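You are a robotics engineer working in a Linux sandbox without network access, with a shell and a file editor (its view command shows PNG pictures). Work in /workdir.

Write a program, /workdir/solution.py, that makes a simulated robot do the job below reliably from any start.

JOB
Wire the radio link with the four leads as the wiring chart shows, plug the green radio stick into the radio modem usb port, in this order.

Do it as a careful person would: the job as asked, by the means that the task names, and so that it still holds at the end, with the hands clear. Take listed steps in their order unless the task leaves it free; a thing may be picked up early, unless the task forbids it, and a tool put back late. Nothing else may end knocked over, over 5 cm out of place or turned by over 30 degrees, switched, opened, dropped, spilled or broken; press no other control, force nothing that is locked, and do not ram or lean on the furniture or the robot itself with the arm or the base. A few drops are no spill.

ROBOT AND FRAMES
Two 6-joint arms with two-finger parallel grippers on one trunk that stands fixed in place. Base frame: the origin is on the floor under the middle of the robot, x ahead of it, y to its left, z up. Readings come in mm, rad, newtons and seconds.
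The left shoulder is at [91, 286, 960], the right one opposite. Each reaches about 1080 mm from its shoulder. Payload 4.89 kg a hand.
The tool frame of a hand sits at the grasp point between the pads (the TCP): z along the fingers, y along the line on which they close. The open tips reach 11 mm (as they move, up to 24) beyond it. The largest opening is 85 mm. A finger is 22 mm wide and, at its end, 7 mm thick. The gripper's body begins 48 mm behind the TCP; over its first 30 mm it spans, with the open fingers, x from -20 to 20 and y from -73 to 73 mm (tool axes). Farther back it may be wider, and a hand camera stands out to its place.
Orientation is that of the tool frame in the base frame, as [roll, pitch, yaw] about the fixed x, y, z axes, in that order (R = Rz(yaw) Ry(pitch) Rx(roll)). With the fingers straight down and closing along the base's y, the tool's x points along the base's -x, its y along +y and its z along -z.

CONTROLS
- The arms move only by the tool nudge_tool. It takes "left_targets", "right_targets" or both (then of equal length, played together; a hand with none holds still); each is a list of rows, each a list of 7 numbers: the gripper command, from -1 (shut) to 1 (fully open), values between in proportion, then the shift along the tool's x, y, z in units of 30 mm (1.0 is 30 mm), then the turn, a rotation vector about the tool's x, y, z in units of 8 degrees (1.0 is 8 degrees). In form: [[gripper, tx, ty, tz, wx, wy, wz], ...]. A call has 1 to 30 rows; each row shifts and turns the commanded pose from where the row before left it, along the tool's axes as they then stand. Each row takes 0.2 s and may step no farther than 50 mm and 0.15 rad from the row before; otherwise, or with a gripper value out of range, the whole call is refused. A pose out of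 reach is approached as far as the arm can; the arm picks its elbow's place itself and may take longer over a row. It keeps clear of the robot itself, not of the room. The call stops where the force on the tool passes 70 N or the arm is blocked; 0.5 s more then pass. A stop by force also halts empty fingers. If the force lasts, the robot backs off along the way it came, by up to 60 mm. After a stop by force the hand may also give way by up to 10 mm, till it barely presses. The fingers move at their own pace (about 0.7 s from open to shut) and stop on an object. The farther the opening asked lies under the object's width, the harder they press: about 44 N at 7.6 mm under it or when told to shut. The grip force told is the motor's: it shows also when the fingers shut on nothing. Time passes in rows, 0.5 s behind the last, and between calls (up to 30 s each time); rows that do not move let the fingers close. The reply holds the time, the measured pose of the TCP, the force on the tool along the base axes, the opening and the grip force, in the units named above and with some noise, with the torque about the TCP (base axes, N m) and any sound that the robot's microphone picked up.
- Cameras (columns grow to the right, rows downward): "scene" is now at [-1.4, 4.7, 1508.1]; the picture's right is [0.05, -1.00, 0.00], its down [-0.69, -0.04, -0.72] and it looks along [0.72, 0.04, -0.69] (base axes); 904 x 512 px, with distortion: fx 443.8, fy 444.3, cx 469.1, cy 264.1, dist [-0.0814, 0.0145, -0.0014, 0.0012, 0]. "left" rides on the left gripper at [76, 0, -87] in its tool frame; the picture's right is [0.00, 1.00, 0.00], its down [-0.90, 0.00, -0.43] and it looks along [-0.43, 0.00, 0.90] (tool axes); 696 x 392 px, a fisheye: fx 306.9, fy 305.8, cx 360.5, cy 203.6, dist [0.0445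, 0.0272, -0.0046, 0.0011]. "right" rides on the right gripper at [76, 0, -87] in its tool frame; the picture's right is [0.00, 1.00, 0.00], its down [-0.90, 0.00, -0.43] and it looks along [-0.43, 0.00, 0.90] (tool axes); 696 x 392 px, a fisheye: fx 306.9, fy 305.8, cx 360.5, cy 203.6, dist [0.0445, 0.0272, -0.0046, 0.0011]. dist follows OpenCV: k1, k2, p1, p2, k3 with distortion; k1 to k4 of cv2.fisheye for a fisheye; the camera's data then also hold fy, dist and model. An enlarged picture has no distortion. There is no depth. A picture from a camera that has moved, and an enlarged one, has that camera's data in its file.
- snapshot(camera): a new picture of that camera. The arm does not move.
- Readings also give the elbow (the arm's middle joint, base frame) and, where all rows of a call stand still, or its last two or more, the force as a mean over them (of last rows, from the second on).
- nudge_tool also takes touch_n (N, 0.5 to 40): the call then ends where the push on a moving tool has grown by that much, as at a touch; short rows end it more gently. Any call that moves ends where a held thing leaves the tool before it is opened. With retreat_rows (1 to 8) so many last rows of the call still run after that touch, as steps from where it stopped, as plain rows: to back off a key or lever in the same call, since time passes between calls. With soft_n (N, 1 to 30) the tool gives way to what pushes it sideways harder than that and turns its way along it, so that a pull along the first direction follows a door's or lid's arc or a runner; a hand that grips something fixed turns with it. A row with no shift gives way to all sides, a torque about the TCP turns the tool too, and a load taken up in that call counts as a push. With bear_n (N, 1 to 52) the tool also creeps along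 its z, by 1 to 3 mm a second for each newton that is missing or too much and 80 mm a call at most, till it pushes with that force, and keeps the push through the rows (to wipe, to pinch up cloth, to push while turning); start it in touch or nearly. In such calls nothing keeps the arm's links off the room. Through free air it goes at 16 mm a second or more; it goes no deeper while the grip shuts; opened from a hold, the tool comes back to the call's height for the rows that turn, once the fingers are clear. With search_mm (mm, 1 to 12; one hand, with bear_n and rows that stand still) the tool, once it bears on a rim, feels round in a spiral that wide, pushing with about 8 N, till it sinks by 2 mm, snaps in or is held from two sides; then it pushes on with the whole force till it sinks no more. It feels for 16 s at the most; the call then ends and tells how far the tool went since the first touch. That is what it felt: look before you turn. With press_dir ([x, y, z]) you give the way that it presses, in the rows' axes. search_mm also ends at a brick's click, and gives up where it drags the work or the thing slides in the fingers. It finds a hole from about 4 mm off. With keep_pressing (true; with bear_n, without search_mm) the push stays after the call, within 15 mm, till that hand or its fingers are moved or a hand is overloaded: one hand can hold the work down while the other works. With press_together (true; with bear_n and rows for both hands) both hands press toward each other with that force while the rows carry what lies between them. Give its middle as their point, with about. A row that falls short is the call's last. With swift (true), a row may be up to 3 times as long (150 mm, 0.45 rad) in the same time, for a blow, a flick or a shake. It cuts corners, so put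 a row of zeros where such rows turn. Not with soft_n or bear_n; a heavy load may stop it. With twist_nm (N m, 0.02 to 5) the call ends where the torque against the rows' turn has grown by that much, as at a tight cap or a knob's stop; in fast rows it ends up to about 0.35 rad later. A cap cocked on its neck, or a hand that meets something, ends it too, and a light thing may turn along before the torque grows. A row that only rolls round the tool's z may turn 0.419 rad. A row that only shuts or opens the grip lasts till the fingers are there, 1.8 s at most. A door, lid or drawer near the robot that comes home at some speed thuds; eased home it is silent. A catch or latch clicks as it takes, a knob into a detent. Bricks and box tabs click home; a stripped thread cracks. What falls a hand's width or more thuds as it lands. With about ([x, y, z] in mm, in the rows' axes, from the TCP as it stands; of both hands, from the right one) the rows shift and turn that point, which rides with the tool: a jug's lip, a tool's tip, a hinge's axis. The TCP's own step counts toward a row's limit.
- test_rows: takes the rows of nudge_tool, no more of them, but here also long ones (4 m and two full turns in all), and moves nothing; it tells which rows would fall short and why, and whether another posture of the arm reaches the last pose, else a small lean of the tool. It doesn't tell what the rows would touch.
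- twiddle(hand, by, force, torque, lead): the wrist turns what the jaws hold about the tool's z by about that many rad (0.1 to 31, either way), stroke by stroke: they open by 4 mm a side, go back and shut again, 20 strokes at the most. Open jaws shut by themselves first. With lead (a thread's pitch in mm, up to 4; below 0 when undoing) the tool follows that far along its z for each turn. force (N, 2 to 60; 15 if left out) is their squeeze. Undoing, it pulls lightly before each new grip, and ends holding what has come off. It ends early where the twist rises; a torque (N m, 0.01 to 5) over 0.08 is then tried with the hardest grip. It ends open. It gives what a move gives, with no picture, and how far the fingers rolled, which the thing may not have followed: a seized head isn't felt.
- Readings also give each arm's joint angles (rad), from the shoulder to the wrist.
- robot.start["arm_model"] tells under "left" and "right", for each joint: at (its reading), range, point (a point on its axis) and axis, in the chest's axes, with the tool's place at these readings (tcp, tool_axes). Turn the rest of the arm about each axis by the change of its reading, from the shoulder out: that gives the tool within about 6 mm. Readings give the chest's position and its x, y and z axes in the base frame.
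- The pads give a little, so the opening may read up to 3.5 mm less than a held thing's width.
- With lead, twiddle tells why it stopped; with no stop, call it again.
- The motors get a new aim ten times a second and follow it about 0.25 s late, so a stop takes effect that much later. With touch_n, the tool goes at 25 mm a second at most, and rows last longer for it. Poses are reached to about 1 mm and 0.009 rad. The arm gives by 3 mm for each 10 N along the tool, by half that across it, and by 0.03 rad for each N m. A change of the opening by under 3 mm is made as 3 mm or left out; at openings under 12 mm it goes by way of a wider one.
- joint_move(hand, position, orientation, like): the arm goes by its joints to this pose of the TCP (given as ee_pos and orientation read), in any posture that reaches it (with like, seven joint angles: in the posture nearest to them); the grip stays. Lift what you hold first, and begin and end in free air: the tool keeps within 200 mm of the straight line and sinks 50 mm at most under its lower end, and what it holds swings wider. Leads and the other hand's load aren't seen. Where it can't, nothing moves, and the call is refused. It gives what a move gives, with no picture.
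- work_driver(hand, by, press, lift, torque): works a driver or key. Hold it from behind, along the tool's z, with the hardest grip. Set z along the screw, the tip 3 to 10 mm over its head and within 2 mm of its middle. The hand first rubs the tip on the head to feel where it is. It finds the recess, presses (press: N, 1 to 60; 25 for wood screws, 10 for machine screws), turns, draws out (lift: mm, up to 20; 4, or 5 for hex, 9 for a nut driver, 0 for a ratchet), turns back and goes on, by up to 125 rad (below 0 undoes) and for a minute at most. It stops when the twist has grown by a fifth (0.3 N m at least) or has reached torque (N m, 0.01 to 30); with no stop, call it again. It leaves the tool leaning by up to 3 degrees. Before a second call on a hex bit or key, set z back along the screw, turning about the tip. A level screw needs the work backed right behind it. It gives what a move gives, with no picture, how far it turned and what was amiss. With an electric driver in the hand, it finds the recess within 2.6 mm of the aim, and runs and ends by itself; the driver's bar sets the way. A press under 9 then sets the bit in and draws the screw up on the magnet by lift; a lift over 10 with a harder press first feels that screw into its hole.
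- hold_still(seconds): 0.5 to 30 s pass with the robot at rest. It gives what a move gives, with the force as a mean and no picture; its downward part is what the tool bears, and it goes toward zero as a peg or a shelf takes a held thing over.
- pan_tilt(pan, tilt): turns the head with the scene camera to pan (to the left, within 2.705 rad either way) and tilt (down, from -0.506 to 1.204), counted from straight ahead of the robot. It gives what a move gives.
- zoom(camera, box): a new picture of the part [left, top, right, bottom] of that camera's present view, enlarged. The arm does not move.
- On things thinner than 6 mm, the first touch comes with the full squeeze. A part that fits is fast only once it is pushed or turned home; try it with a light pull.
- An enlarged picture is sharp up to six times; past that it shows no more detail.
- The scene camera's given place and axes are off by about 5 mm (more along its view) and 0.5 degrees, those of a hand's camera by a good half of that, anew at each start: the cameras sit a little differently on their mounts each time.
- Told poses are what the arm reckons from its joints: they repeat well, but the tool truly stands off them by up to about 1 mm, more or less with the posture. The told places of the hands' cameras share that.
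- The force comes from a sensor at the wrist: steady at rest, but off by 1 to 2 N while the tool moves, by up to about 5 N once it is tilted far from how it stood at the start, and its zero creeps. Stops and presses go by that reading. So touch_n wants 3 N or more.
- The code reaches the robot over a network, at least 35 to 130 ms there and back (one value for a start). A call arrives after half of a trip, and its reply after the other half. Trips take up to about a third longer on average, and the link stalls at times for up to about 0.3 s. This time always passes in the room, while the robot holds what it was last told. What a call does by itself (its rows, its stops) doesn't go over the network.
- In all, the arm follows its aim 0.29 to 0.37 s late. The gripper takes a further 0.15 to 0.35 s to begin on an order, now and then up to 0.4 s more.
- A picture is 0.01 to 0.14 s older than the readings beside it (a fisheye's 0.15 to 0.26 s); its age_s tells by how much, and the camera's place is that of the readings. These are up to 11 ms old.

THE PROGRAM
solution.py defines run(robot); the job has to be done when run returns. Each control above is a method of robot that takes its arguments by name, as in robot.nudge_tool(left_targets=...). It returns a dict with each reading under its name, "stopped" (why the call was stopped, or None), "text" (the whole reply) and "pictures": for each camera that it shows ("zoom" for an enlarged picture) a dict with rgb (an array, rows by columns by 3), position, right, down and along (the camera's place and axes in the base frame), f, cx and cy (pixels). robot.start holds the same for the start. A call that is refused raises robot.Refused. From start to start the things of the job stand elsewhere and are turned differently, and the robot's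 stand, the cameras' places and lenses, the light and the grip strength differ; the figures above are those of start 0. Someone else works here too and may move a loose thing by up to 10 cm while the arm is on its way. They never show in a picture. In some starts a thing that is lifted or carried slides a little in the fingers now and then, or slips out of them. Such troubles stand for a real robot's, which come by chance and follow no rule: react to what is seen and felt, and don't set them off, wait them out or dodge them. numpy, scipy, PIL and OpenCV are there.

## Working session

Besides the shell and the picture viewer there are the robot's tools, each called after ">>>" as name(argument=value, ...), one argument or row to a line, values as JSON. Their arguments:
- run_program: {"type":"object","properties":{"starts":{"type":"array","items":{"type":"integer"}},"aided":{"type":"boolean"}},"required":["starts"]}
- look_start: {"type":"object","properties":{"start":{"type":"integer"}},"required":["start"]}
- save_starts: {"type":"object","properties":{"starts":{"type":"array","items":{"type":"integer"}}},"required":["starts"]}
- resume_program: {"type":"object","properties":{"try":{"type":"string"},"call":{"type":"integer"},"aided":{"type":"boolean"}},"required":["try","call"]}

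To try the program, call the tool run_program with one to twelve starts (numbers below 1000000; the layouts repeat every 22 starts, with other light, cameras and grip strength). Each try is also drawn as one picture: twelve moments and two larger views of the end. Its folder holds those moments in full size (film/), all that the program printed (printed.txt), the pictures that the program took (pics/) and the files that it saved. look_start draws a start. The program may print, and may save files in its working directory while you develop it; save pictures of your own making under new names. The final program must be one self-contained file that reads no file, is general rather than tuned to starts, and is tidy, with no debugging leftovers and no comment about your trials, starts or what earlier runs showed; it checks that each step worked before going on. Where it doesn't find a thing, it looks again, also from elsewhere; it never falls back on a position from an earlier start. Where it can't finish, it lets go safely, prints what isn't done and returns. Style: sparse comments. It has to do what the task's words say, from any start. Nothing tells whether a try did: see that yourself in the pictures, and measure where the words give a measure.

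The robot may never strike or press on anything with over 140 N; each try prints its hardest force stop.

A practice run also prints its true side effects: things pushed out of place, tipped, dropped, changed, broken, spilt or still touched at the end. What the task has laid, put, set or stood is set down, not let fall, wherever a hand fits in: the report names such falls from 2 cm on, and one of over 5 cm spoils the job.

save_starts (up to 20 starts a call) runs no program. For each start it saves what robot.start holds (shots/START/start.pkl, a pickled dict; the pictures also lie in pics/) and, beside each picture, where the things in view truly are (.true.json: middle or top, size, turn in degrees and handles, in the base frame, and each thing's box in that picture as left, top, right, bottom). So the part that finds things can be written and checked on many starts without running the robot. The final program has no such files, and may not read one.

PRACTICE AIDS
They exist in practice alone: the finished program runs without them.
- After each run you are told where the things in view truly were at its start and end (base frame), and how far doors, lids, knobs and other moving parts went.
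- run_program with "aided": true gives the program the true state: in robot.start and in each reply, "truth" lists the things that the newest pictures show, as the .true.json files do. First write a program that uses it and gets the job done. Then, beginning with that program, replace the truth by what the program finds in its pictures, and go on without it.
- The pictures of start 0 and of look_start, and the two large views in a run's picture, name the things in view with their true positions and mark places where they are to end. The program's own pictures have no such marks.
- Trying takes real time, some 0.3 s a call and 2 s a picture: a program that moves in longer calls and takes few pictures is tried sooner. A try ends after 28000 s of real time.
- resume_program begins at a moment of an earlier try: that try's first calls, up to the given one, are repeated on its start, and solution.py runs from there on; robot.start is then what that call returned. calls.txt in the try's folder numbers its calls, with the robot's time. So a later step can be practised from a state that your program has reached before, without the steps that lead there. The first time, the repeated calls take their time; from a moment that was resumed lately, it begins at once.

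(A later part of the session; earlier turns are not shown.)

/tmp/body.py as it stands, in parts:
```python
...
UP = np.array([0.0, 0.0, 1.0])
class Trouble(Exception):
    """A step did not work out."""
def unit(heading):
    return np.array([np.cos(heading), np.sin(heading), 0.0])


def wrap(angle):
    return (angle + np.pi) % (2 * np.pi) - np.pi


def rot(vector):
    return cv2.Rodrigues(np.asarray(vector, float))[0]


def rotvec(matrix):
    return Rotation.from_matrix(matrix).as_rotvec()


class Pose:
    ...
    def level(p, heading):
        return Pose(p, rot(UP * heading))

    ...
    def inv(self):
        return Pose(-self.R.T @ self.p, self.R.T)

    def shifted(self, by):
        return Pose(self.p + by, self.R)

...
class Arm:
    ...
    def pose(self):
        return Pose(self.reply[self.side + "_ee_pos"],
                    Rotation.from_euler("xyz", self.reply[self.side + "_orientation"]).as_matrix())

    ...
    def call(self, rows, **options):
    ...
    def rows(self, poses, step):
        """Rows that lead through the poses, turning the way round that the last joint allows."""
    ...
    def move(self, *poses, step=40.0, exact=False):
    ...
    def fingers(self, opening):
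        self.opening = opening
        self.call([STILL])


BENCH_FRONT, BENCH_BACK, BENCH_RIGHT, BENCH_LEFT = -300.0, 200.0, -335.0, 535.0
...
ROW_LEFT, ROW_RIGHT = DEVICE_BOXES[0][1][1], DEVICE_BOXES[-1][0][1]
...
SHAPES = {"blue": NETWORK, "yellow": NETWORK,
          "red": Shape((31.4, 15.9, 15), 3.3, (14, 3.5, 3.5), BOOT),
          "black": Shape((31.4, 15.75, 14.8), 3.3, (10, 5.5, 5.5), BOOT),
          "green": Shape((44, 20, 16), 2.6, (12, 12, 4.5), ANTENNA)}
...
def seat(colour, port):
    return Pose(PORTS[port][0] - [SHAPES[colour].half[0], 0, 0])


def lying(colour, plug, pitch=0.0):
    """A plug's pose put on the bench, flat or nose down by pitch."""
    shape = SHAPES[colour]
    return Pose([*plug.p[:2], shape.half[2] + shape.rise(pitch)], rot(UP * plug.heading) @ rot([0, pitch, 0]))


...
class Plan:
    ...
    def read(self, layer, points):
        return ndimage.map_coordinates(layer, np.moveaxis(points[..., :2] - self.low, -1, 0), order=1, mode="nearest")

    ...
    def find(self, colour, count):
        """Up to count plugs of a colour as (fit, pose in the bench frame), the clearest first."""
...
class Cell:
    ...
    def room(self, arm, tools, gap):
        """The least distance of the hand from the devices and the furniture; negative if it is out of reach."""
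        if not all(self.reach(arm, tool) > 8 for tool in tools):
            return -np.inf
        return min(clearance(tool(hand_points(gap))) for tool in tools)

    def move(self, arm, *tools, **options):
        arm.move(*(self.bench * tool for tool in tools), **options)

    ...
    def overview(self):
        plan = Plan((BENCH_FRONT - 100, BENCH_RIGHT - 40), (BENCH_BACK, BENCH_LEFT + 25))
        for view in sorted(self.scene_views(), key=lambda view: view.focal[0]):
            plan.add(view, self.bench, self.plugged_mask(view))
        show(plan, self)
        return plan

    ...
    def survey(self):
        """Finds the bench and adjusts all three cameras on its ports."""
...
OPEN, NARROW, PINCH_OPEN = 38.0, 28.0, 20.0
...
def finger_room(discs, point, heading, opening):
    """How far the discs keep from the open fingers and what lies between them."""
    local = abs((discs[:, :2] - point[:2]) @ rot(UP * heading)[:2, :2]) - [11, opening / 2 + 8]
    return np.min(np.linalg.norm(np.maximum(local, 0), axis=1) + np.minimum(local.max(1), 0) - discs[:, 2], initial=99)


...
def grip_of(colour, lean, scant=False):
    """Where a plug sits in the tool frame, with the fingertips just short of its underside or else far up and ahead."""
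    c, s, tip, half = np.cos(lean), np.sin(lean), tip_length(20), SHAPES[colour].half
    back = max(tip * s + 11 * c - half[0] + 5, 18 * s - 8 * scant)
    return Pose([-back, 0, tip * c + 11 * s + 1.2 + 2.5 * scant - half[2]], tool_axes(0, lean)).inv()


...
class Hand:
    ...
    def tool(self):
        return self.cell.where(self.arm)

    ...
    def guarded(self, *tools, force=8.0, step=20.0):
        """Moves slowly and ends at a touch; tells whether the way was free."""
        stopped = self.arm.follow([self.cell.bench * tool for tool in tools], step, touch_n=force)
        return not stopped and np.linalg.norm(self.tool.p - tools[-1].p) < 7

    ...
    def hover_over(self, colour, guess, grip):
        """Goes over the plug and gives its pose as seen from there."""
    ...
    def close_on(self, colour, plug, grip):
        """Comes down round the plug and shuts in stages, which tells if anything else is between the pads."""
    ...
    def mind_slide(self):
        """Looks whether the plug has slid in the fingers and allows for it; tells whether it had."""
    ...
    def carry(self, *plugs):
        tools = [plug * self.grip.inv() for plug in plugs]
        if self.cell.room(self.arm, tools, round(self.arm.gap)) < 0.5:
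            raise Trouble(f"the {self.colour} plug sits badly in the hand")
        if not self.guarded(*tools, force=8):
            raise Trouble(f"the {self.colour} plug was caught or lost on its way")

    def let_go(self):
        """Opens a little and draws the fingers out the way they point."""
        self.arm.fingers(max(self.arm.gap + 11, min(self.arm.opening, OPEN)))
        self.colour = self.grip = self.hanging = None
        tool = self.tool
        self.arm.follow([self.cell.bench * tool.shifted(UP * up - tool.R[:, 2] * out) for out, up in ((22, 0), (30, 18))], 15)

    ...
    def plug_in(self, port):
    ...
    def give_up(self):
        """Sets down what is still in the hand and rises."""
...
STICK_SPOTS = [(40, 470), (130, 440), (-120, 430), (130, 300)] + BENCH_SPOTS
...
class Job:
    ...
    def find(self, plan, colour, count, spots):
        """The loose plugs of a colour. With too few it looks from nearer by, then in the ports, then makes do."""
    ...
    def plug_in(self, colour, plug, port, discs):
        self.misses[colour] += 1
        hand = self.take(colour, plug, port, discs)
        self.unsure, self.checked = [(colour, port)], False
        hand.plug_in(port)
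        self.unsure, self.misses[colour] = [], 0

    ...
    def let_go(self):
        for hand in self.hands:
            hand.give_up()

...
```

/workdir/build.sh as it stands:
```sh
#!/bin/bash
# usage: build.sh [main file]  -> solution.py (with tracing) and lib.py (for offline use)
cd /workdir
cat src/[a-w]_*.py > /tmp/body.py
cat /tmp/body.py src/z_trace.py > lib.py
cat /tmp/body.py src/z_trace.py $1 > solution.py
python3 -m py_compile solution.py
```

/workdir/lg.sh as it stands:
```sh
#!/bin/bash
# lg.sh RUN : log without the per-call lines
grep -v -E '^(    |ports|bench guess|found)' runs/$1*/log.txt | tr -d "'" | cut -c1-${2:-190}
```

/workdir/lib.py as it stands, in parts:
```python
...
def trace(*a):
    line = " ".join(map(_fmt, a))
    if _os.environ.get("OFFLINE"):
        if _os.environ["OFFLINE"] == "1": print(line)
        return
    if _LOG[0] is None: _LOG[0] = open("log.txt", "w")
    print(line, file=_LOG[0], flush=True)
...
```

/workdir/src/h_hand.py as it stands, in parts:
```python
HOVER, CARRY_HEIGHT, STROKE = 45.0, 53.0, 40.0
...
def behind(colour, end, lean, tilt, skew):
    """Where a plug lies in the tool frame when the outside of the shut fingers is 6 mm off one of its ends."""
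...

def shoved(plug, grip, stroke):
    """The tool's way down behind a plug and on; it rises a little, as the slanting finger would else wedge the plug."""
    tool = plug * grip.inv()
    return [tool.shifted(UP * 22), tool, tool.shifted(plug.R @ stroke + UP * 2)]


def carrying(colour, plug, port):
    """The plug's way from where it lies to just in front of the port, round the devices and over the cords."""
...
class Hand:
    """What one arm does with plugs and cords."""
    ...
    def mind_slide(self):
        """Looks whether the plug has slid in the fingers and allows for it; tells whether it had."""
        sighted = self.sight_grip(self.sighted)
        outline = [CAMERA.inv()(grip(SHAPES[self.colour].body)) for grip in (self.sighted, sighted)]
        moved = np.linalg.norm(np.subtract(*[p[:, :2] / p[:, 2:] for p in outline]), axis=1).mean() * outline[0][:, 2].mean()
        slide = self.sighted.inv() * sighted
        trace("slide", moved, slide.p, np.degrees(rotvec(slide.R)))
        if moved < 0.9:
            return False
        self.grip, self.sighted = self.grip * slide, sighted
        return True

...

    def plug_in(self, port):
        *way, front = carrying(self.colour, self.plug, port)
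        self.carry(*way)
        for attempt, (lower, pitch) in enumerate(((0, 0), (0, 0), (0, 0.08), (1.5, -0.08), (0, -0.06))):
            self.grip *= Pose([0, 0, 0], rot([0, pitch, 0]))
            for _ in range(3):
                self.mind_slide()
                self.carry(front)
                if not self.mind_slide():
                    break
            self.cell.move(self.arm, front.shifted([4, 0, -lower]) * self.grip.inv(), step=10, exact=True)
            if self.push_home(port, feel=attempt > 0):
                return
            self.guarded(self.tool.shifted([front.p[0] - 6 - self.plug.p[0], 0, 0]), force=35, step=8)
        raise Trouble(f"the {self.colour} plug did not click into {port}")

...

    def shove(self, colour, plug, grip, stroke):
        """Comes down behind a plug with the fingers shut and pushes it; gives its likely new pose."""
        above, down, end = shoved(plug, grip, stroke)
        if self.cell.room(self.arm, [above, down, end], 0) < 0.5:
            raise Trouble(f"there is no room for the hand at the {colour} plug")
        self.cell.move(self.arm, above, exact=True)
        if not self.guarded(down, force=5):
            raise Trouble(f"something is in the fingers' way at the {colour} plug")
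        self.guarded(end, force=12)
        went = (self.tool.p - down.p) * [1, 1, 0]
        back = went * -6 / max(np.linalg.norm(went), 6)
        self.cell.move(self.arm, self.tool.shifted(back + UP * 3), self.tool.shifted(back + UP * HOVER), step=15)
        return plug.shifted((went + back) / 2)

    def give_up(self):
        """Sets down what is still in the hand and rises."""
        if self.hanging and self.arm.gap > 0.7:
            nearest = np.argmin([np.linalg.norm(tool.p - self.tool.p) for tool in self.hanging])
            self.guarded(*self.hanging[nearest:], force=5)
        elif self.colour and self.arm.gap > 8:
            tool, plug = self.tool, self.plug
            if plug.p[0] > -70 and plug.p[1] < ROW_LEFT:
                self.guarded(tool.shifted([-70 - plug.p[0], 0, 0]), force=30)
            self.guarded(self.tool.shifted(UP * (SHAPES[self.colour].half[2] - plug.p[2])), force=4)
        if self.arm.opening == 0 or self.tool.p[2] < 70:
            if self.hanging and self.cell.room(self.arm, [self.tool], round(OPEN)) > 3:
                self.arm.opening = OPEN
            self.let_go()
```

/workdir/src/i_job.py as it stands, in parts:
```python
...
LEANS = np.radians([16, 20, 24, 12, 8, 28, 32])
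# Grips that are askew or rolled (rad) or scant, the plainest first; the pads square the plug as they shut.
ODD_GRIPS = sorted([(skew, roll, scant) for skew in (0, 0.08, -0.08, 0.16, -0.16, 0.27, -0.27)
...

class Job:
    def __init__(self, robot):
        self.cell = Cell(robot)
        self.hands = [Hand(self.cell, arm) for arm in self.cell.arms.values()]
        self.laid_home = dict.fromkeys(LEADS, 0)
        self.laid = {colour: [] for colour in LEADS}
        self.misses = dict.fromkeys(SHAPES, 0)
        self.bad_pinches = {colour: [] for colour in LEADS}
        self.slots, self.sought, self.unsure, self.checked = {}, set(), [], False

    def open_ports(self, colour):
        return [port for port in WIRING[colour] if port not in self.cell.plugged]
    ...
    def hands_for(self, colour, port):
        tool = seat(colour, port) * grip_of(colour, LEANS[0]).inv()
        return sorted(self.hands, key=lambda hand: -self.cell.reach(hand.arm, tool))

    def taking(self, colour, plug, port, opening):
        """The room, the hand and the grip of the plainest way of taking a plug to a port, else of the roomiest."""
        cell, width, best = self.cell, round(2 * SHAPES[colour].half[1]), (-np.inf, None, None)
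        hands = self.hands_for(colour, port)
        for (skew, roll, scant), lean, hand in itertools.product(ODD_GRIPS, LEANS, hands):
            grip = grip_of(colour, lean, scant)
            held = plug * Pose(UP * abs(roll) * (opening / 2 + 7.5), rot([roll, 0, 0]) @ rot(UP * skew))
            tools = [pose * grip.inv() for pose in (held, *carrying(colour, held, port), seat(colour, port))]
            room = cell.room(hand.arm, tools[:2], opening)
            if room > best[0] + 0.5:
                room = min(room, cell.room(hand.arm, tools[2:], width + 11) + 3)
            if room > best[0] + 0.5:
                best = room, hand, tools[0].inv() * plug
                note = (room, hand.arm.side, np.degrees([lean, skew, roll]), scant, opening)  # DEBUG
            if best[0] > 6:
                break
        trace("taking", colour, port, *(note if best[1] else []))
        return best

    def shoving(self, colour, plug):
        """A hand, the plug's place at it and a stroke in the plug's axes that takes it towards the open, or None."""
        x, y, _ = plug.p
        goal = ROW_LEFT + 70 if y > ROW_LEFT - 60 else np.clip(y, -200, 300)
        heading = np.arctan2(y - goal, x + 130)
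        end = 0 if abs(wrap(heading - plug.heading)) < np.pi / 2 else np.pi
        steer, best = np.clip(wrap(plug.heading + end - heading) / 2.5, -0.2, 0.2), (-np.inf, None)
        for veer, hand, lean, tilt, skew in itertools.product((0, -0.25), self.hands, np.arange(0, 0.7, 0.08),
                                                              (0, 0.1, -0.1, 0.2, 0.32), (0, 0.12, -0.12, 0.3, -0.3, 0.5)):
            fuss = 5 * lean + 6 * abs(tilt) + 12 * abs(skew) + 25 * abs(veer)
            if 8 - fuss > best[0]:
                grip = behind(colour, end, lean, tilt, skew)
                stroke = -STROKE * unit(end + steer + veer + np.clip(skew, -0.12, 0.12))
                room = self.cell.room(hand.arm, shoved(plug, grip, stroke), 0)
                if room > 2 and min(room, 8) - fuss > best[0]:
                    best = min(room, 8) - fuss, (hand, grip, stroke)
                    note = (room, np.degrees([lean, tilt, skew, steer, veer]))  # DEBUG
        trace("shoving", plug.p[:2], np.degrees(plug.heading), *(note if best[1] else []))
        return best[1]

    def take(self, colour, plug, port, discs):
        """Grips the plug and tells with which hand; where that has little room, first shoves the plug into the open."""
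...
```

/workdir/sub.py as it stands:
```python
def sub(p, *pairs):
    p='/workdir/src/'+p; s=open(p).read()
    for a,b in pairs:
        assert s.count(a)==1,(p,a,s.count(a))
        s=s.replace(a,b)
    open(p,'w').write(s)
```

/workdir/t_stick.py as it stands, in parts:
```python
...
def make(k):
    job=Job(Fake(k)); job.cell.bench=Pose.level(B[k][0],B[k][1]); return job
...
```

>>> resume_program(
  try="030_start57",
  call=442,
)

```text
start 57: the program ran to its end; ended at 1019 s after 51 calls; force stops 0; side effects: none; picture: runs/033_start57/film.png
truly, at the start (base frame, mm): blue network lead middle [611.0, 277.0, 743.0]; blue network plug middle [711.0, 340.0, 747.0], turned -84.0 degrees; blue network plug middle [722.0, 236.0, 747.0], turned -84.0 degrees; red trigger lead middle [709.0, 293.0, 752.0]; red trigger plug middle [806.0, 359.0, 747.0], turned -83.0 degrees; red trigger plug middle [819.0, 256.0, 747.0], turned -83.0 degrees; black power lead middle [641.0, 61.0, 743.0]; black power plug middle [744.0, 117.0, 747.0], turned -88.0 degrees; black power plug middle [748.0, 13.0, 747.0], turned -88.0 degrees; yellow network lead middle [720.0, -119.0, 743.0]; yellow network plug middle [815.0, -47.0, 747.0], turned -79.0 degrees; yellow network plug middle [835.0, -149.0, 747.0], turned -79.0 degrees; green radio stick middle [1027.0, 497.0, 748.0], turned -102.0 degrees
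truly, at the end (base frame, mm): blue network lead middle [777.0, 36.0, 764.0]; blue network plug middle [881.0, 91.0, 780.0], turned -90.0 degrees; blue network plug middle [881.0, -18.0, 780.0], turned -90.0 degrees; red trigger lead middle [776.0, -102.0, 773.0]; red trigger plug middle [881.0, -62.0, 780.0], turned -90.0 degrees; red trigger plug middle [881.0, -136.0, 780.0], turned -90.0 degrees; black power lead middle [777.0, 366.0, 762.0]; black power plug middle [879.0, 388.0, 780.0], turned -90.0 degrees; black power plug middle [879.0, 318.0, 780.0], turned -90.0 degrees; yellow network lead middle [777.0, 182.0, 762.0]; yellow network plug middle [881.0, 236.0, 780.0], turned -90.0 degrees; yellow network plug middle [881.0, 131.0, 780.0], turned -90.0 degrees; green radio stick middle [917.0, 568.0, 748.0], turned -98.0 degrees; radio modem usb port middle [901.0, 277.0, 780.0], turned -90.0 degrees
truly, parts that move: top tool drawer unit drawer slides from 0 (shut) to 405 (open) mm: 0 at the start, 0 to 0 on the way, 0 at the end; second tool drawer unit drawer slides from 0 (shut) to 405 (open) mm: 0 at the start, 0 to 0 on the way, 0 at the end
Setback: no hand can get at the green plug
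Setback: no hand can get at the green plug
Setback: no hand can get at the green plug
Setback: no hand can get at the green plug
Setback: no hand can get at the green plug
Setback: no hand can get at the green plug
Setback: no hand can get at the green plug
Setback: no hand can get at the green plug
Setback: no hand can get at the green plug
Setback: no hand can get at the green plug
Setback: no hand can get at the green plug
Setback: no hand can get at the green plug
Setback: no hand can get at the green plug
Setback: no hand can get at the green plug
Setback: no hand can get at the green plug
[('green', 'USB')]
```

```bash
cd /workdir; ./lg.sh 032 130 | head -60; ./lg.sh 033 | head -6; grep -E "^(staged|shut)" -B2 runs/032*/log.txt | tail -8 | cut -c1-120
```

```text
overview 1
covers [] ready [red] {red: [-220.0, -95.0]}
taking red TRIG 8.09 right [16.0 0.0 0.0] False 38.00
fit red 1.00 [-0.7 0.7 1.1] [0.1 7.9 -0.0]
taking red TRIG 8.09 right [16.0 0.0 0.0] False 28
fit red 1.00 [0.4 0.1 1.1] [0.1 6.7 0.0]
staged 18.00 0.10
shut 16.10 34.70
fit red 1.00 [0.1 0.2 -0.2] [-0.0 -0.2 -0.1]
fit red 1.00 [0.0 0.0 0.1] [0.1 0.2 -0.1]
slide 0.09 [0.0 0.0 0.1] [0.0 0.2 0.0]
fit red 1.00 [0.0 0.1 -0.1] [-0.0 0.1 -0.0]
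slide 0.08 [0.0 0.0 -0.1] [0.0 0.1 0.0]
pushed 15.00 False False [-6.2 0.0 -0.1] [0.0 0.3 0.2] [0.7 -0.8 0.0]
pushed 46.00 False True [1.7 0.1 -0.2] [-0.3 1.7 0.1] [-1.2 4.3 -1.5]
overview 2
taking red IN 8.09 right [16.0 0.0 0.0] False 38.00
fit red 1.00 [1.7 -0.1 -1.1] [0.0 1.0 -1.4]
staged 18.00 0.20
shut 16.10 35.30
fit red 1.00 [0.6 0.3 -0.1] [0.0 0.3 -0.0]
fit red 1.00 [0.2 0.2 -0.3] [0.1 0.0 0.1]
slide 0.10 [0.2 0.0 -0.3] [0.0 0.0 0.0]
fit red 1.00 [0.1 0.3 -0.3] [0.1 0.3 -0.2]
slide 0.19 [0.1 0.0 -0.3] [0.0 0.3 0.0]
pushed 15.00 False False [-8.5 0.3 0.1] [0.0 0.5 -0.3] [1.1 -0.4 0.3]
pushed 46.00 False True [0.9 0.2 0.3] [-0.2 1.7 -0.2] [1.0 3.5 -0.1]
fit black 0.99 [2.0 0.4 -1.6] [0.1 -0.7 -0.1]
check black 24V True
fit black 0.89 [0.9 0.4 -0.5] [-0.5 0.2 0.1]
check black DC True
fit yellow 1.00 [2.2 -0.1 -1.5] [0.3 0.1 0.0]
check yellow LAN True
fit yellow 1.00 [2.3 0.2 -0.8] [0.4 0.0 0.1]
check yellow 2 True
fit blue 1.00 [0.7 0.2 0.5] [0.3 -0.3 -0.1]
check blue 3 True
fit blue 1.00 [1.2 0.5 -0.1] [-0.1 -0.0 -0.0]
check blue NET True
fit red 1.00 [0.4 0.1 0.3] [0.1 0.7 -0.1]
check red TRIG True
fit red 1.00 [1.6 0.6 -1.0] [-0.1 0.2 -0.1]
check red IN True
overview 3
taking green USB 2.64 left [32.0 -4.6 -11.5] False 32
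shoving [-5.0 440.0] 20.00 6.37 [18.3 5.7 0.0 11.5 0.0]
fit green 0.91 [-2.5 -2.1 -2.0] [-2.3 -0.3 -2.5]
taking green USB 0.45 left [32.0 4.6 -11.5] False 32
shoving [-6.7 437.2] 17.47 4.77 [9.2 5.7 0.0 11.5 0.0]
fit green 0.93 [-1.1 -0.2 -1.5] [1.4 -0.6 0.4]
taking green USB 6.63 left [16.0 -9.2 0.0] False 32
fit green 0.93 [-2.1 4.1 -1.6] [0.1 0.4 -1.0]
taking green USB 7.36 left [16.0 0.0 0.0] False 32
fit green 0.94 [0.0 0.2 -1.0] [0.2 -0.0 0.1]
staged 22.10 0.00
shut 19.90 35.00
fit green 0.89 [1.4 0.7 -1.3] [0.1 -0.6 -0.3]
fit green 0.88 [-0.8 0.3 -0.8] [0.1 -3.9 -0.2]
slide 1.19 [-0.8 0.0 -0.8] [0.0 -3.9 0.0]
fit green 0.87 [-0.1 0.6 -0.2] [0.1 -0.0 -0.5]
overview 1
taking green USB -0.16 left [16.0 15.5 11.5] False 32
shoving [32.0 517.0] -10.00
TROUBLE no hand can get at the green plug
overview 2
taking green USB -0.16 left [16.0 15.5 11.5] False 32
    right 1 t 673.10 [784.8 -213.6 768.0] F [-1.3 -1.4 4.0] gap 16.10 
shut 16.10 35.30
--
    left 1 t 754.90 [865.2 429.0 767.4] F [-0.3 1.1 -1.4] gap 25.90 
    left 1 t 756.20 [865.2 429.0 767.4] F [-0.4 1.2 -1.7] gap 22.10 
staged 22.10 0.00
    left 1 t 757.70 [865.2 429.0 767.5] F [-0.4 1.2 -1.2] gap 19.90 
shut 19.90 35.00
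```

```bash
cd /workdir; cat > src/x_roll.py <<'EOF'

def run(robot):
    job = Job(robot); cell = job.cell; cell.survey()
    plug = job.find(cell.overview(), "green", 1, STICK_SPOTS)[0]
    hand = job.hands[0]; arm = hand.arm
    tests = ((0, 0.1, 16), (0, 0.2, 16), (0.27, 0, 16), (0, 0.28, 16), (-0.27, -0.2, 32), (0, -0.1, 32), (0.27, 0.2, 16), (0.27, 0.28, 16))
    for k, (skew, roll, lean) in enumerate(tests):
        try:
            arm.opening = 32
            held = Pose(UP * abs(roll) * 23.5, rot([roll, 0, 0]) @ rot(UP * skew))
            grip = (held * grip_of("green", np.radians(lean)).inv()).inv()
            if cell.room(arm, [plug * grip.inv()], 32) < 2: print("no room", k); continue
            plug = hand.hover_over("green", plug, grip)
            trace("TEST", skew, roll, lean, plug.p, np.degrees(plug.heading))
            hand.close_on("green", plug, grip)
            hand.guarded(hand.tool.shifted(UP * 20))
            hand.mind_slide()
            if k == len(tests) - 1: hand.plug_in("USB")
            else:
                plug = Pose([-25, 475, 8]); hand.carry(plug.shifted(UP * 20))
                hand.guarded(plug.shifted(UP * -1) * hand.grip.inv(), force=4, step=8); hand.let_go()
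        except Trouble as t:
            print(k, t); hand.give_up()
EOF
./build.sh src/x_roll.py
```

```text
(no output)
```

>>> run_program(
  starts=[7],
)

```text
start 7: the program ran to its end; ended at 152 s after 104 calls; force stops 0; side effects: none; picture: runs/034_start7/film.png
truly, at the start (base frame, mm): blue network lead middle [719.0, 354.0, 743.0]; blue network plug middle [815.0, 423.0, 747.0], turned -81.0 degrees; blue network plug middle [832.0, 320.0, 747.0], turned -81.0 degrees; red trigger lead middle [716.0, 227.0, 743.0]; red trigger plug middle [831.0, 259.0, 747.0], turned -100.0 degrees; red trigger plug middle [812.0, 156.0, 747.0], turned -100.0 degrees; black power lead middle [701.0, 38.0, 743.0]; black power plug middle [818.0, 47.0, 747.0], turned -112.0 degrees; black power plug middle [779.0, -50.0, 747.0], turned -112.0 degrees; yellow network lead middle [690.0, -214.0, 743.0]; yellow network plug middle [765.0, -122.0, 747.0], turned -65.0 degrees; yellow network plug middle [809.0, -217.0, 747.0], turned -65.0 degrees; green radio stick middle [876.0, 482.0, 748.0], turned -96.0 degrees; yellow cleaning cloth middle [819.0, 708.0, 851.0], its own corners [[948.0, 849.0, 851.0], [688.0, 839.0, 851.0], [695.0, 576.0, 851.0], [954.0, 586.0, 852.0]], 100% lying open
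truly, at the end (base frame, mm): blue network lead middle [719.0, 354.0, 743.0]; blue network plug middle [815.0, 423.0, 747.0], turned -81.0 degrees; blue network plug middle [832.0, 320.0, 747.0], turned -81.0 degrees; red trigger lead middle [716.0, 227.0, 743.0]; red trigger plug middle [831.0, 259.0, 747.0], turned -100.0 degrees; red trigger plug middle [812.0, 156.0, 747.0], turned -100.0 degrees; black power lead middle [701.0, 38.0, 743.0]; black power plug middle [818.0, 47.0, 747.0], turned -112.0 degrees; black power plug middle [779.0, -50.0, 747.0], turned -112.0 degrees; yellow network lead middle [690.0, -214.0, 743.0]; yellow network plug middle [765.0, -122.0, 747.0], turned -65.0 degrees; yellow network plug middle [809.0, -217.0, 747.0], turned -65.0 degrees; green radio stick middle [860.0, 474.0, 748.0], turned -77.0 degrees; radio modem usb port middle [901.0, 227.0, 780.0], turned -90.0 degrees; yellow cleaning cloth middle [819.0, 708.0, 851.0], its own corners [[948.0, 849.0, 851.0], [688.0, 839.0, 851.0], [695.0, 576.0, 851.0], [954.0, 586.0, 852.0]], 100% lying open; used battery box middle [1035.0, 680.0, 900.0], turned 180.0 degrees
1 the fingers did not close cleanly on the green plug
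3 the fingers did not close cleanly on the green plug
no room 4
6 the fingers did not close cleanly on the green plug
7 there is no room for the hand at the green plug
```

```bash
cd /workdir && grep -A200 -m1 TEST runs/034*/log.txt | grep -E -B1 "^(TEST|staged|shut|slide|pushed)" | grep -v -E "^--" | cut -c1-110 | sed 's/^    //'
```

```text
TEST 0 0.10 16 [-8.4 481.1 8.0] -6.24
left 1 t 66.60 [881.3 481.3 770.1] F [0.3 -0.3 -0.1] gap 21.10 
staged 21.10 0.10
left 1 t 67.80 [881.3 481.3 770.2] F [0.1 -0.3 0.4] gap 20.90 
shut 20.90 36.70
fit green 0.83 [0.6 0.2 -0.7] [-0.6 -2.1 -1.0]
slide 0.47 [0.6 0.0 -0.7] [0.0 -2.1 0.0]
fit green 0.89 [-0.4 1.2 -1.4] [3.2 0.3 0.4]
TEST 0 0.20 16 [-25.4 476.2 8.0] 0.39
left 1 t 85.00 [864.9 472.8 772.5] F [0.1 -0.3 0.8] gap 21.60 
staged 21.60 0.60
left 1 t 86.50 [864.9 472.9 772.5] F [0.5 -0.3 0.7] gap 21.60 
shut 21.60 31.20
fit green 0.94 [0.3 1.4 -1.0] [-0.2 0.5 -2.3]
TEST 0.27 0 16 [-25.1 477.6 8.0] -1.95
left 1 t 96.60 [864.7 476.8 768.2] F [-0.3 0.0 -0.2] gap 22.00 
staged 22.00 0.00
left 1 t 98.00 [864.7 476.8 768.4] F [-0.1 -0.4 0.9] gap 20.00 
shut 20.00 36.80
fit green 0.89 [0.1 0.2 0.1] [0.2 -0.3 0.4]
slide 0.13 [0.1 0.0 0.1] [0.0 -0.3 0.0]
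fit green 0.93 [0.1 1.2 -0.8] [0.2 -0.0 0.7]
TEST 0 0.28 16 [-24.9 476.2 8.0] 0.66
left 1 t 114.10 [865.3 471.2 774.1] F [0.1 -0.8 0.1] gap 22.00 
staged 22.00 0.00
left 1 t 115.50 [865.3 471.2 774.2] F [-0.2 -0.6 0.2] gap 21.60 
shut 21.60 37.00
fit green 0.92 [1.6 1.6 -1.3] [0.1 0.3 -2.3]
TEST 0 -0.10 32 [-23.3 477.9 8.0] -1.60
left 1 t 127.30 [863.0 480.3 770.3] F [-0.1 -0.4 0.5] gap 22.00 
staged 22.00 0.10
left 1 t 128.70 [863.1 480.3 770.8] F [0.3 0.1 2.3] gap 20.90 
shut 20.90 37.20
fit green 0.81 [1.6 0.3 -0.4] [0.6 -0.4 0.6]
slide 0.46 [1.6 0.0 -0.4] [0.0 -0.4 0.0]
fit green 0.89 [-0.8 1.2 -0.9] [-0.2 1.2 1.0]
TEST 0.27 0.20 16 [-25.8 476.2 8.0] 0.99
left 1 t 146.40 [864.9 470.9 772.4] F [0.2 -0.5 0.6] gap 21.60 
staged 21.60 0.50
left 1 t 147.80 [864.8 470.9 772.4] F [0.5 -0.3 0.1] gap 21.60 
shut 21.60 32.10
fit green 0.92 [0.2 0.7 -1.0] [-0.8 0.2 12.5]
TEST 0.27 0.28 16 [-25.6 476.9 8.0] 13.51
```

```bash
cd /workdir; python3 - <<'EOF'
from sub import sub
s=open('src/i_job.py').read()
a=s.index('# Grips that are askew'); b=s.index('\n\n\nclass Job')
s=s[:a]+'SKEWS = (0, 0.08, -0.08, 0.16, -0.16, 0.27, -0.27)'+s[b:]
a=s.index('    def taking('); b=s.index('    def plug_in(')
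s=s[:a]+'''    def taking(self, colour, plug, port, opening):
        """The room, the hand and the grip of the plainest way of taking a plug to a port, else of the roomiest."""
        cell, width, best = self.cell, round(2 * SHAPES[colour].half[1]), (-np.inf, None, None)
        hands = self.hands_for(colour, port)
        for skew, scant, lean, hand in itertools.product(SKEWS, (False, True), LEANS, hands):
            grip, held = grip_of(colour, lean, scant), plug * Pose.level([0, 0, 0], skew)
            tools = [pose * grip.inv() for pose in (held, *carrying(colour, held, port), seat(colour, port))]
            room = cell.room(hand.arm, tools[:2], opening)
            if room > best[0] + 0.5:
                room = min(room, cell.room(hand.arm, tools[2:], width + 11) + 3)
            if room > best[0] + 0.5:
                best = room, hand, tools[0].inv() * plug
                note = (room, hand.arm.side, np.degrees([lean, skew]), scant, opening)  # DEBUG
            if best[0] > 6:
                break
        trace("taking", colour, port, *(note if best[1] else []))
        return best

    def drawing(self, colour, plug, opening):
        """A hand, its opening, the plug's place at it and a stroke (plug's axes) that takes it towards the open, or None.

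        The hand is rolled away from what stands near. Such a grip is too crooked for plugging in.
        """
        stroke = plug.R.T @ [-25, np.clip(open_lane(plug) - plug.p[1], -25, 25), 0]
        for roll, skew, lean, hand in itertools.product((0.12, -0.12, 0.2, -0.2, 0.28, -0.28), SKEWS, LEANS, self.hands):
            held = Pose(UP * abs(roll) * (opening / 2 + 7.5), rot([roll, 0, 0]) @ rot(UP * skew))
            grip = grip_of(colour, lean) * held.inv()
            if self.cell.room(hand.arm, sliding(plug, grip, stroke), opening) > 4:
                trace("drawing", plug.p[:2], np.degrees(plug.heading), np.degrees([roll, skew, lean]))
                return hand, opening, grip, stroke
        return None

    def shoving(self, colour, plug):
        """The same as drawing, for a push on one of the plug's ends with the fingers shut."""
        heading = np.arctan2(plug.p[1] - open_lane(plug), plug.p[0] + 130)
        end = 0 if abs(wrap(heading - plug.heading)) < np.pi / 2 else np.pi
        steer, best = np.clip(wrap(plug.heading + end - heading) / 2.5, -0.2, 0.2), (-np.inf, None)
        for veer, hand, lean, tilt, skew in itertools.product((0, -0.25), self.hands, np.arange(0, 0.7, 0.08),
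                                                              (0, 0.1, -0.1, 0.2, 0.32), (0, 0.12, -0.12, 0.3, -0.3, 0.5)):
            fuss = 5 * lean + 6 * abs(tilt) + 12 * abs(skew) + 25 * abs(veer)
            if 8 - fuss > best[0]:
                grip = behind(colour, end, lean, tilt, skew)
                stroke = -STROKE * unit(end + steer + veer + np.clip(skew, -0.12, 0.12))
                room = self.cell.room(hand.arm, sliding(plug, grip, stroke), 0)
                if room > 2 and min(room, 8) - fuss > best[0]:
                    best = min(room, 8) - fuss, (hand, 0, grip, stroke)
                    note = (room, np.degrees([lean, tilt, skew, steer, veer]))  # DEBUG
        trace("shoving", plug.p[:2], np.degrees(plug.heading), *(note if best[1] else []))
        return best[1]

    def take(self, colour, plug, port, discs):
        """Grips the plug and tells with which hand; where that has little room, first slides the plug into the open."""
        for _ in range(30):
            roomy = colour != "green" and finger_room(discs, plug.p, plug.heading, OPEN) > 3
            opening, guess = OPEN if roomy else round(2 * SHAPES[colour].half[1]) + 12, plug
            room, hand, grip = self.taking(colour, plug, port, opening)
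            slide = room < 3.5 and (self.drawing(colour, lying(colour, plug), opening) or self.shoving(colour, lying(colour, plug)))
            if slide:
                hand, opening, grip, stroke = slide
            elif room < 0.5:
                raise Trouble(f"no hand can get at the {colour} plug")
            hand.arm.opening = opening
            plug = hand.hover_over(colour, guess, grip)
            off = np.linalg.norm(plug.p - guess.p) + 40 * np.linalg.norm(rotvec(plug.R @ guess.R.T))
            if off > (3 if slide else np.clip(room - 3, 2.5, 14)):
                continue
            if not slide:
                hand.close_on(colour, plug, grip)
                return hand
            plug = hand.slide(colour, lying(colour, plug), grip, stroke)
        raise Trouble(f"the {colour} plug could not be brought within reach")

'''+s[b:]
open('src/i_job.py','w').write(s)
s=open('src/h_hand.py').read()
a=s.index('    def shove('); b=s.index('    def give_up(')
s=s[:a]+'''    def slide(self, colour, plug, grip, stroke):
        """Comes down round a plug, or behind it with the fingers shut, and slides it; gives its likely new pose."""
        (above, down, end), opening = sliding(plug, grip, stroke), self.arm.opening
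        if self.cell.room(self.arm, [above, down, end], opening) < 0.5:
            raise Trouble(f"there is no room for the hand at the {colour} plug")
        self.cell.move(self.arm, above, exact=True)
        if not self.guarded(down, force=5):
            raise Trouble(f"something is in the fingers' way at the {colour} plug")
        if opening:
            self.arm.fingers(2 * SHAPES[colour].half[1] - 1)
        self.guarded(end, force=12)
        went = (self.tool.p - down.p) * [1, 1, 0]
        back = went * (0 if opening else -6) / max(np.linalg.norm(went), 6)
        self.arm.fingers(opening)
        self.cell.move(self.arm, self.tool.shifted(back + UP * 3), self.tool.shifted(back + UP * HOVER), step=15)
        return plug.shifted(went if opening else (went + back) / 2)

'''+s[b:]
open('src/h_hand.py','w').write(s)
sub('h_hand.py',
('''def shoved(plug, grip, stroke):
    """The tool's way down behind a plug and on; it rises a little, as the slanting finger would else wedge the plug."""''',
'''def open_lane(plug):
    """The y at which the bench has most room for a plug that lies there."""
    return ROW_LEFT + 70 if plug.p[1] > ROW_LEFT - 60 else np.clip(plug.p[1], -200, 300)


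def sliding(plug, grip, stroke):
    """The tool's way down to a plug and on; it rises a little, as a slanting finger would else wedge the plug."""'''),
('''        slide = self.sighted.inv() * sighted
        trace("slide", moved, slide.p, np.degrees(rotvec(slide.R)))
        if moved < 0.9:
            return False
        self.grip, self.sighted = self.grip * slide, sighted''','''        slip = self.sighted.inv() * sighted
        trace("slip", moved, slip.p, np.degrees(rotvec(slip.R)))
        if moved < 0.9:
            return False
        self.grip, self.sighted = self.grip * slip, sighted'''))
EOF
sed -i 's/mind_slide/mind_slip/g' src/h_hand.py; ./build.sh; cat > t_stick6.py <<'EOF'
from t_stick import *
log=[]
lib.trace=lambda *a: log.append(a)
def slide(s,c,p,g,st):
    if s.arm.opening:
        t=p*g.inv(); return Pose.level(p.p+p.R@st,np.arctan2(-t.R[0,1],t.R[1,1]))
    return p.shifted(p.R@st*0.45)
Hand.slide=slide; Hand.hover_over=lambda s,c,p,g: p; Hand.close_on=lambda *a: None
job=make(int(sys.argv[1])); ys=(425,440,455,470,500,510,520)
for h in (-22,0,18):
  print('heading',h,' y:',*[f'{y:8d}' for y in ys])
  for x in (165,130,90,30,-30):
    o=[]
    for y in ys:
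        log.clear()
        try: job.take('green',Pose.level([x,y,8],np.radians(h)),'USB',np.zeros((0,3))); r='+'
        except Trouble: r='FAIL'
        o.append(f"{''.join(a[0][0] for a in log if a[0]!='taking')[:7]+r:>8s}")
    print(f'{x:13d}',*o,flush=True)
EOF
time (timeout 560 python3 t_stick6.py 13 > /tmp/o13 & timeout 560 python3 t_stick6.py 9 > /tmp/o9; wait); cat /tmp/o13 /tmp/o9
```

```text
heading -22  y:      425      440      455      470      500      510      520
          165        +        +        +        +       d+    sFAIL    sFAIL
          130        +        +        +        +       d+    sFAIL    sFAIL
           90    ssss+       s+        +        +       d+    sFAIL    sFAIL
           30    sFAIL       s+        +        +       d+       d+   ssFAIL
          -30        +        +        +        +       d+       d+  sssFAIL
heading 0  y:      425      440      455      470      500      510      520
          165        +        +        +        +        +       d+       d+
          130        +        +        +        +        +    sFAIL    sFAIL
           90  ssssss+  ssssss+   sssss+        +        +    sFAIL    sFAIL
           30     sss+     sss+       s+        +        +       d+       d+
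          -30        +        +        +        +        +       d+       d+
heading 18  y:      425      440      455      470      500      510      520
          165       d+        +        +        +        +        +        +
          130        +        +        +        +        +        +        +
           90  sssFAIL sssssss+        +        +        +        +        +
           30     sss+     sss+       d+       d+        +        +        +
          -30        +        +        +        +        +        +        +
heading -22  y:      425      440      455      470      500      510      520
          165        +    sFAIL    sFAIL    sFAIL    sFAIL    sFAIL    sFAIL
          130    sFAIL    sFAIL      ss+        +    sFAIL    sFAIL    sFAIL
           90    ssss+      ss+        +        +       d+    sFAIL    sFAIL
           30    sFAIL       s+        +        +       d+       d+    sFAIL
          -30        +        +        +        +       d+       d+  sssFAIL
heading 0  y:      425      440      455      470      500      510      520
          165        +        +        +       d+    sFAIL    sFAIL    sFAIL
          130       s+       d+        +        +        +    sFAIL    sFAIL
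           90  ssssss+  ssssss+   sssss+        +        +    sFAIL    sFAIL
           30     sss+     sss+       s+        +        +       d+       d+
          -30        +        +        +        +        +       d+       d+
heading 18  y:      425      440      455      470      500      510      520
          165    sFAIL        +        +       d+    sFAIL    sFAIL    sFAIL
          130       d+       d+        +        +        +        +        +
           90  sssFAIL sssssss+ sssssss+        +        +        +        +
           30     sss+     sss+       d+       d+        +        +        +
          -30        +        +        +        +        +        +        +
real	2m4.805s
user	4m6.840s
sys	0m0.124s
```

```bash
cd /workdir && python3 - <<'EOF'
from sub import sub
sub('i_job.py',
('''        stroke = plug.R.T @ [-25, np.clip(open_lane(plug) - plug.p[1], -25, 25), 0]
        for roll, skew, lean, hand in itertools.product((0.12, -0.12, 0.2, -0.2, 0.28, -0.28), SKEWS, LEANS, self.hands):
''','''        for far, roll, skew, lean, hand in itertools.product((25, 10), ROLLS, SKEWS, LEANS, self.hands):
            stroke = plug.R.T @ [-far, np.clip(open_lane(plug) - plug.p[1], -far, far), 0]
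'''),
('opening) > 4:\n                trace("drawing"','opening) > far / 10 + 1.5:\n                trace("drawing"'),
('SKEWS = (0, 0.08, -0.08, 0.16, -0.16, 0.27, -0.27)','SKEWS = (0, 0.08, -0.08, 0.16, -0.16, 0.27, -0.27)\nROLLS = (0.12, -0.12, 0.2, -0.2, 0.28, -0.28)'))
EOF
./build.sh; sed -i 's/ys=(425,440,455,470,500,510,520)/ys=(440,455,500,510,520)/; s/for h in (-22,0,18)/for h in (-15,0)/' t_stick6.py; time (timeout 560 python3 t_stick6.py 13 > /tmp/o13 & timeout 560 python3 t_stick6.py 9 > /tmp/o9; wait); cat /tmp/o13 /tmp/o9
```

```text
heading -15  y:      440      455      500      510      520
          165        +        +       d+       d+    sFAIL
          130        +        +       d+       d+    sFAIL
           90       d+        +       d+       d+    sFAIL
           30       d+        +       d+       d+    sFAIL
          -30        +        +       d+       d+ ssssFAIL
heading 0  y:      440      455      500      510      520
          165        +        +        +       d+       d+
          130        +        +        +       d+       d+
           90  ssssss+       d+        +       d+       d+
           30     ssd+       d+        +       d+       d+
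          -30        +        +        +       d+       d+
heading -15  y:      440      455      500      510      520
          165        +       d+    sFAIL    sFAIL    sFAIL
          130     sss+      sd+       d+      dd+    sFAIL
           90     ssd+       d+       d+       d+    sFAIL
           30       d+        +       d+       d+    sFAIL
          -30        +        +       d+       d+ ssssFAIL
heading 0  y:      440      455      500      510      520
          165        +        +      dd+      dd+    sFAIL
          130       d+        +        +       d+       d+
           90  ssssss+       d+        +       d+       d+
           30     ssd+       d+        +       d+       d+
          -30        +        +        +       d+       d+
real	1m0.653s
user	1m54.414s
sys	0m0.109s
```

```bash
cd /workdir && python3 - <<'EOF'
from sub import sub
sub('i_job.py',
('''            if 8 - fuss > best[0]:
                grip = behind(colour, end, lean, tilt, skew)
                stroke = -STROKE * unit(end + steer + veer + np.clip(skew, -0.12, 0.12))
''','''            stroke = -STROKE * unit(end + steer + veer + np.clip(skew, -0.12, 0.12))
            if 8 - fuss > best[0] and plug(stroke)[1] < max(plug.p[1], BENCH_LEFT - 40):
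                grip = behind(colour, end, lean, tilt, skew)
'''))
EOF
cat > src/x_fault.py <<'EOF'

_run = run
def run(robot):
    rng = np.random.default_rng(int(robot.start["pictures"]["scene"]["rgb"].sum()))
    mode = FAULT_MODE(rng)
    count = {"lead": 0, "plug": 0}
    lead_at = set(rng.choice(5, 1).tolist()) if mode == "lead" else set()
    plug_at = set(rng.choice(8, 2, replace=False).tolist()) if mode == "plug" else set()
    stick = [True]
    follow, transfer, plug_in = Arm.follow, Hand.transfer, Hand.plug_in
    armed = {}
    def faulty(self, poses, step=40.0, **options):
        if armed.get("skip", -1) == 0 and self.opening == 0 and len(poses) > 3:
            armed.clear(); rows = self.rows(poses, step); n = max(1, int(len(rows) * rng.uniform(0.3, 1.0)))
            for part in np.array_split(rows[:n], -(-n // 30)): self.call(part, **options)
            self.fingers(34); self.fingers(0)
            trace("FAULT", self.pose.p); print("fault at", self.pose.p.round())
            return "the held thing left the tool"
        if armed and self.opening == 0 and len(poses) > 3: armed["skip"] -= 1
        return follow(self, poses, step, **options)
    def t(self, *a):
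        if count["lead"] in lead_at: armed["skip"] = int(rng.integers(2))
        count["lead"] += 1
        try: return transfer(self, *a)
        finally: armed.clear()
    def p(self, port):
        if count["plug"] in plug_at or port == "USB" and stick and stick.pop(): armed["skip"] = 0
        count["plug"] += 1
        try: return plug_in(self, port)
        finally: armed.clear()
    Arm.follow, Hand.transfer, Hand.plug_in = faulty, t, p
    _run(robot)
FAULT_MODE = lambda rng: rng.choice(["lead", "plug"])
EOF
./build.sh src/x_fault.py
```

```text
(no output)
```

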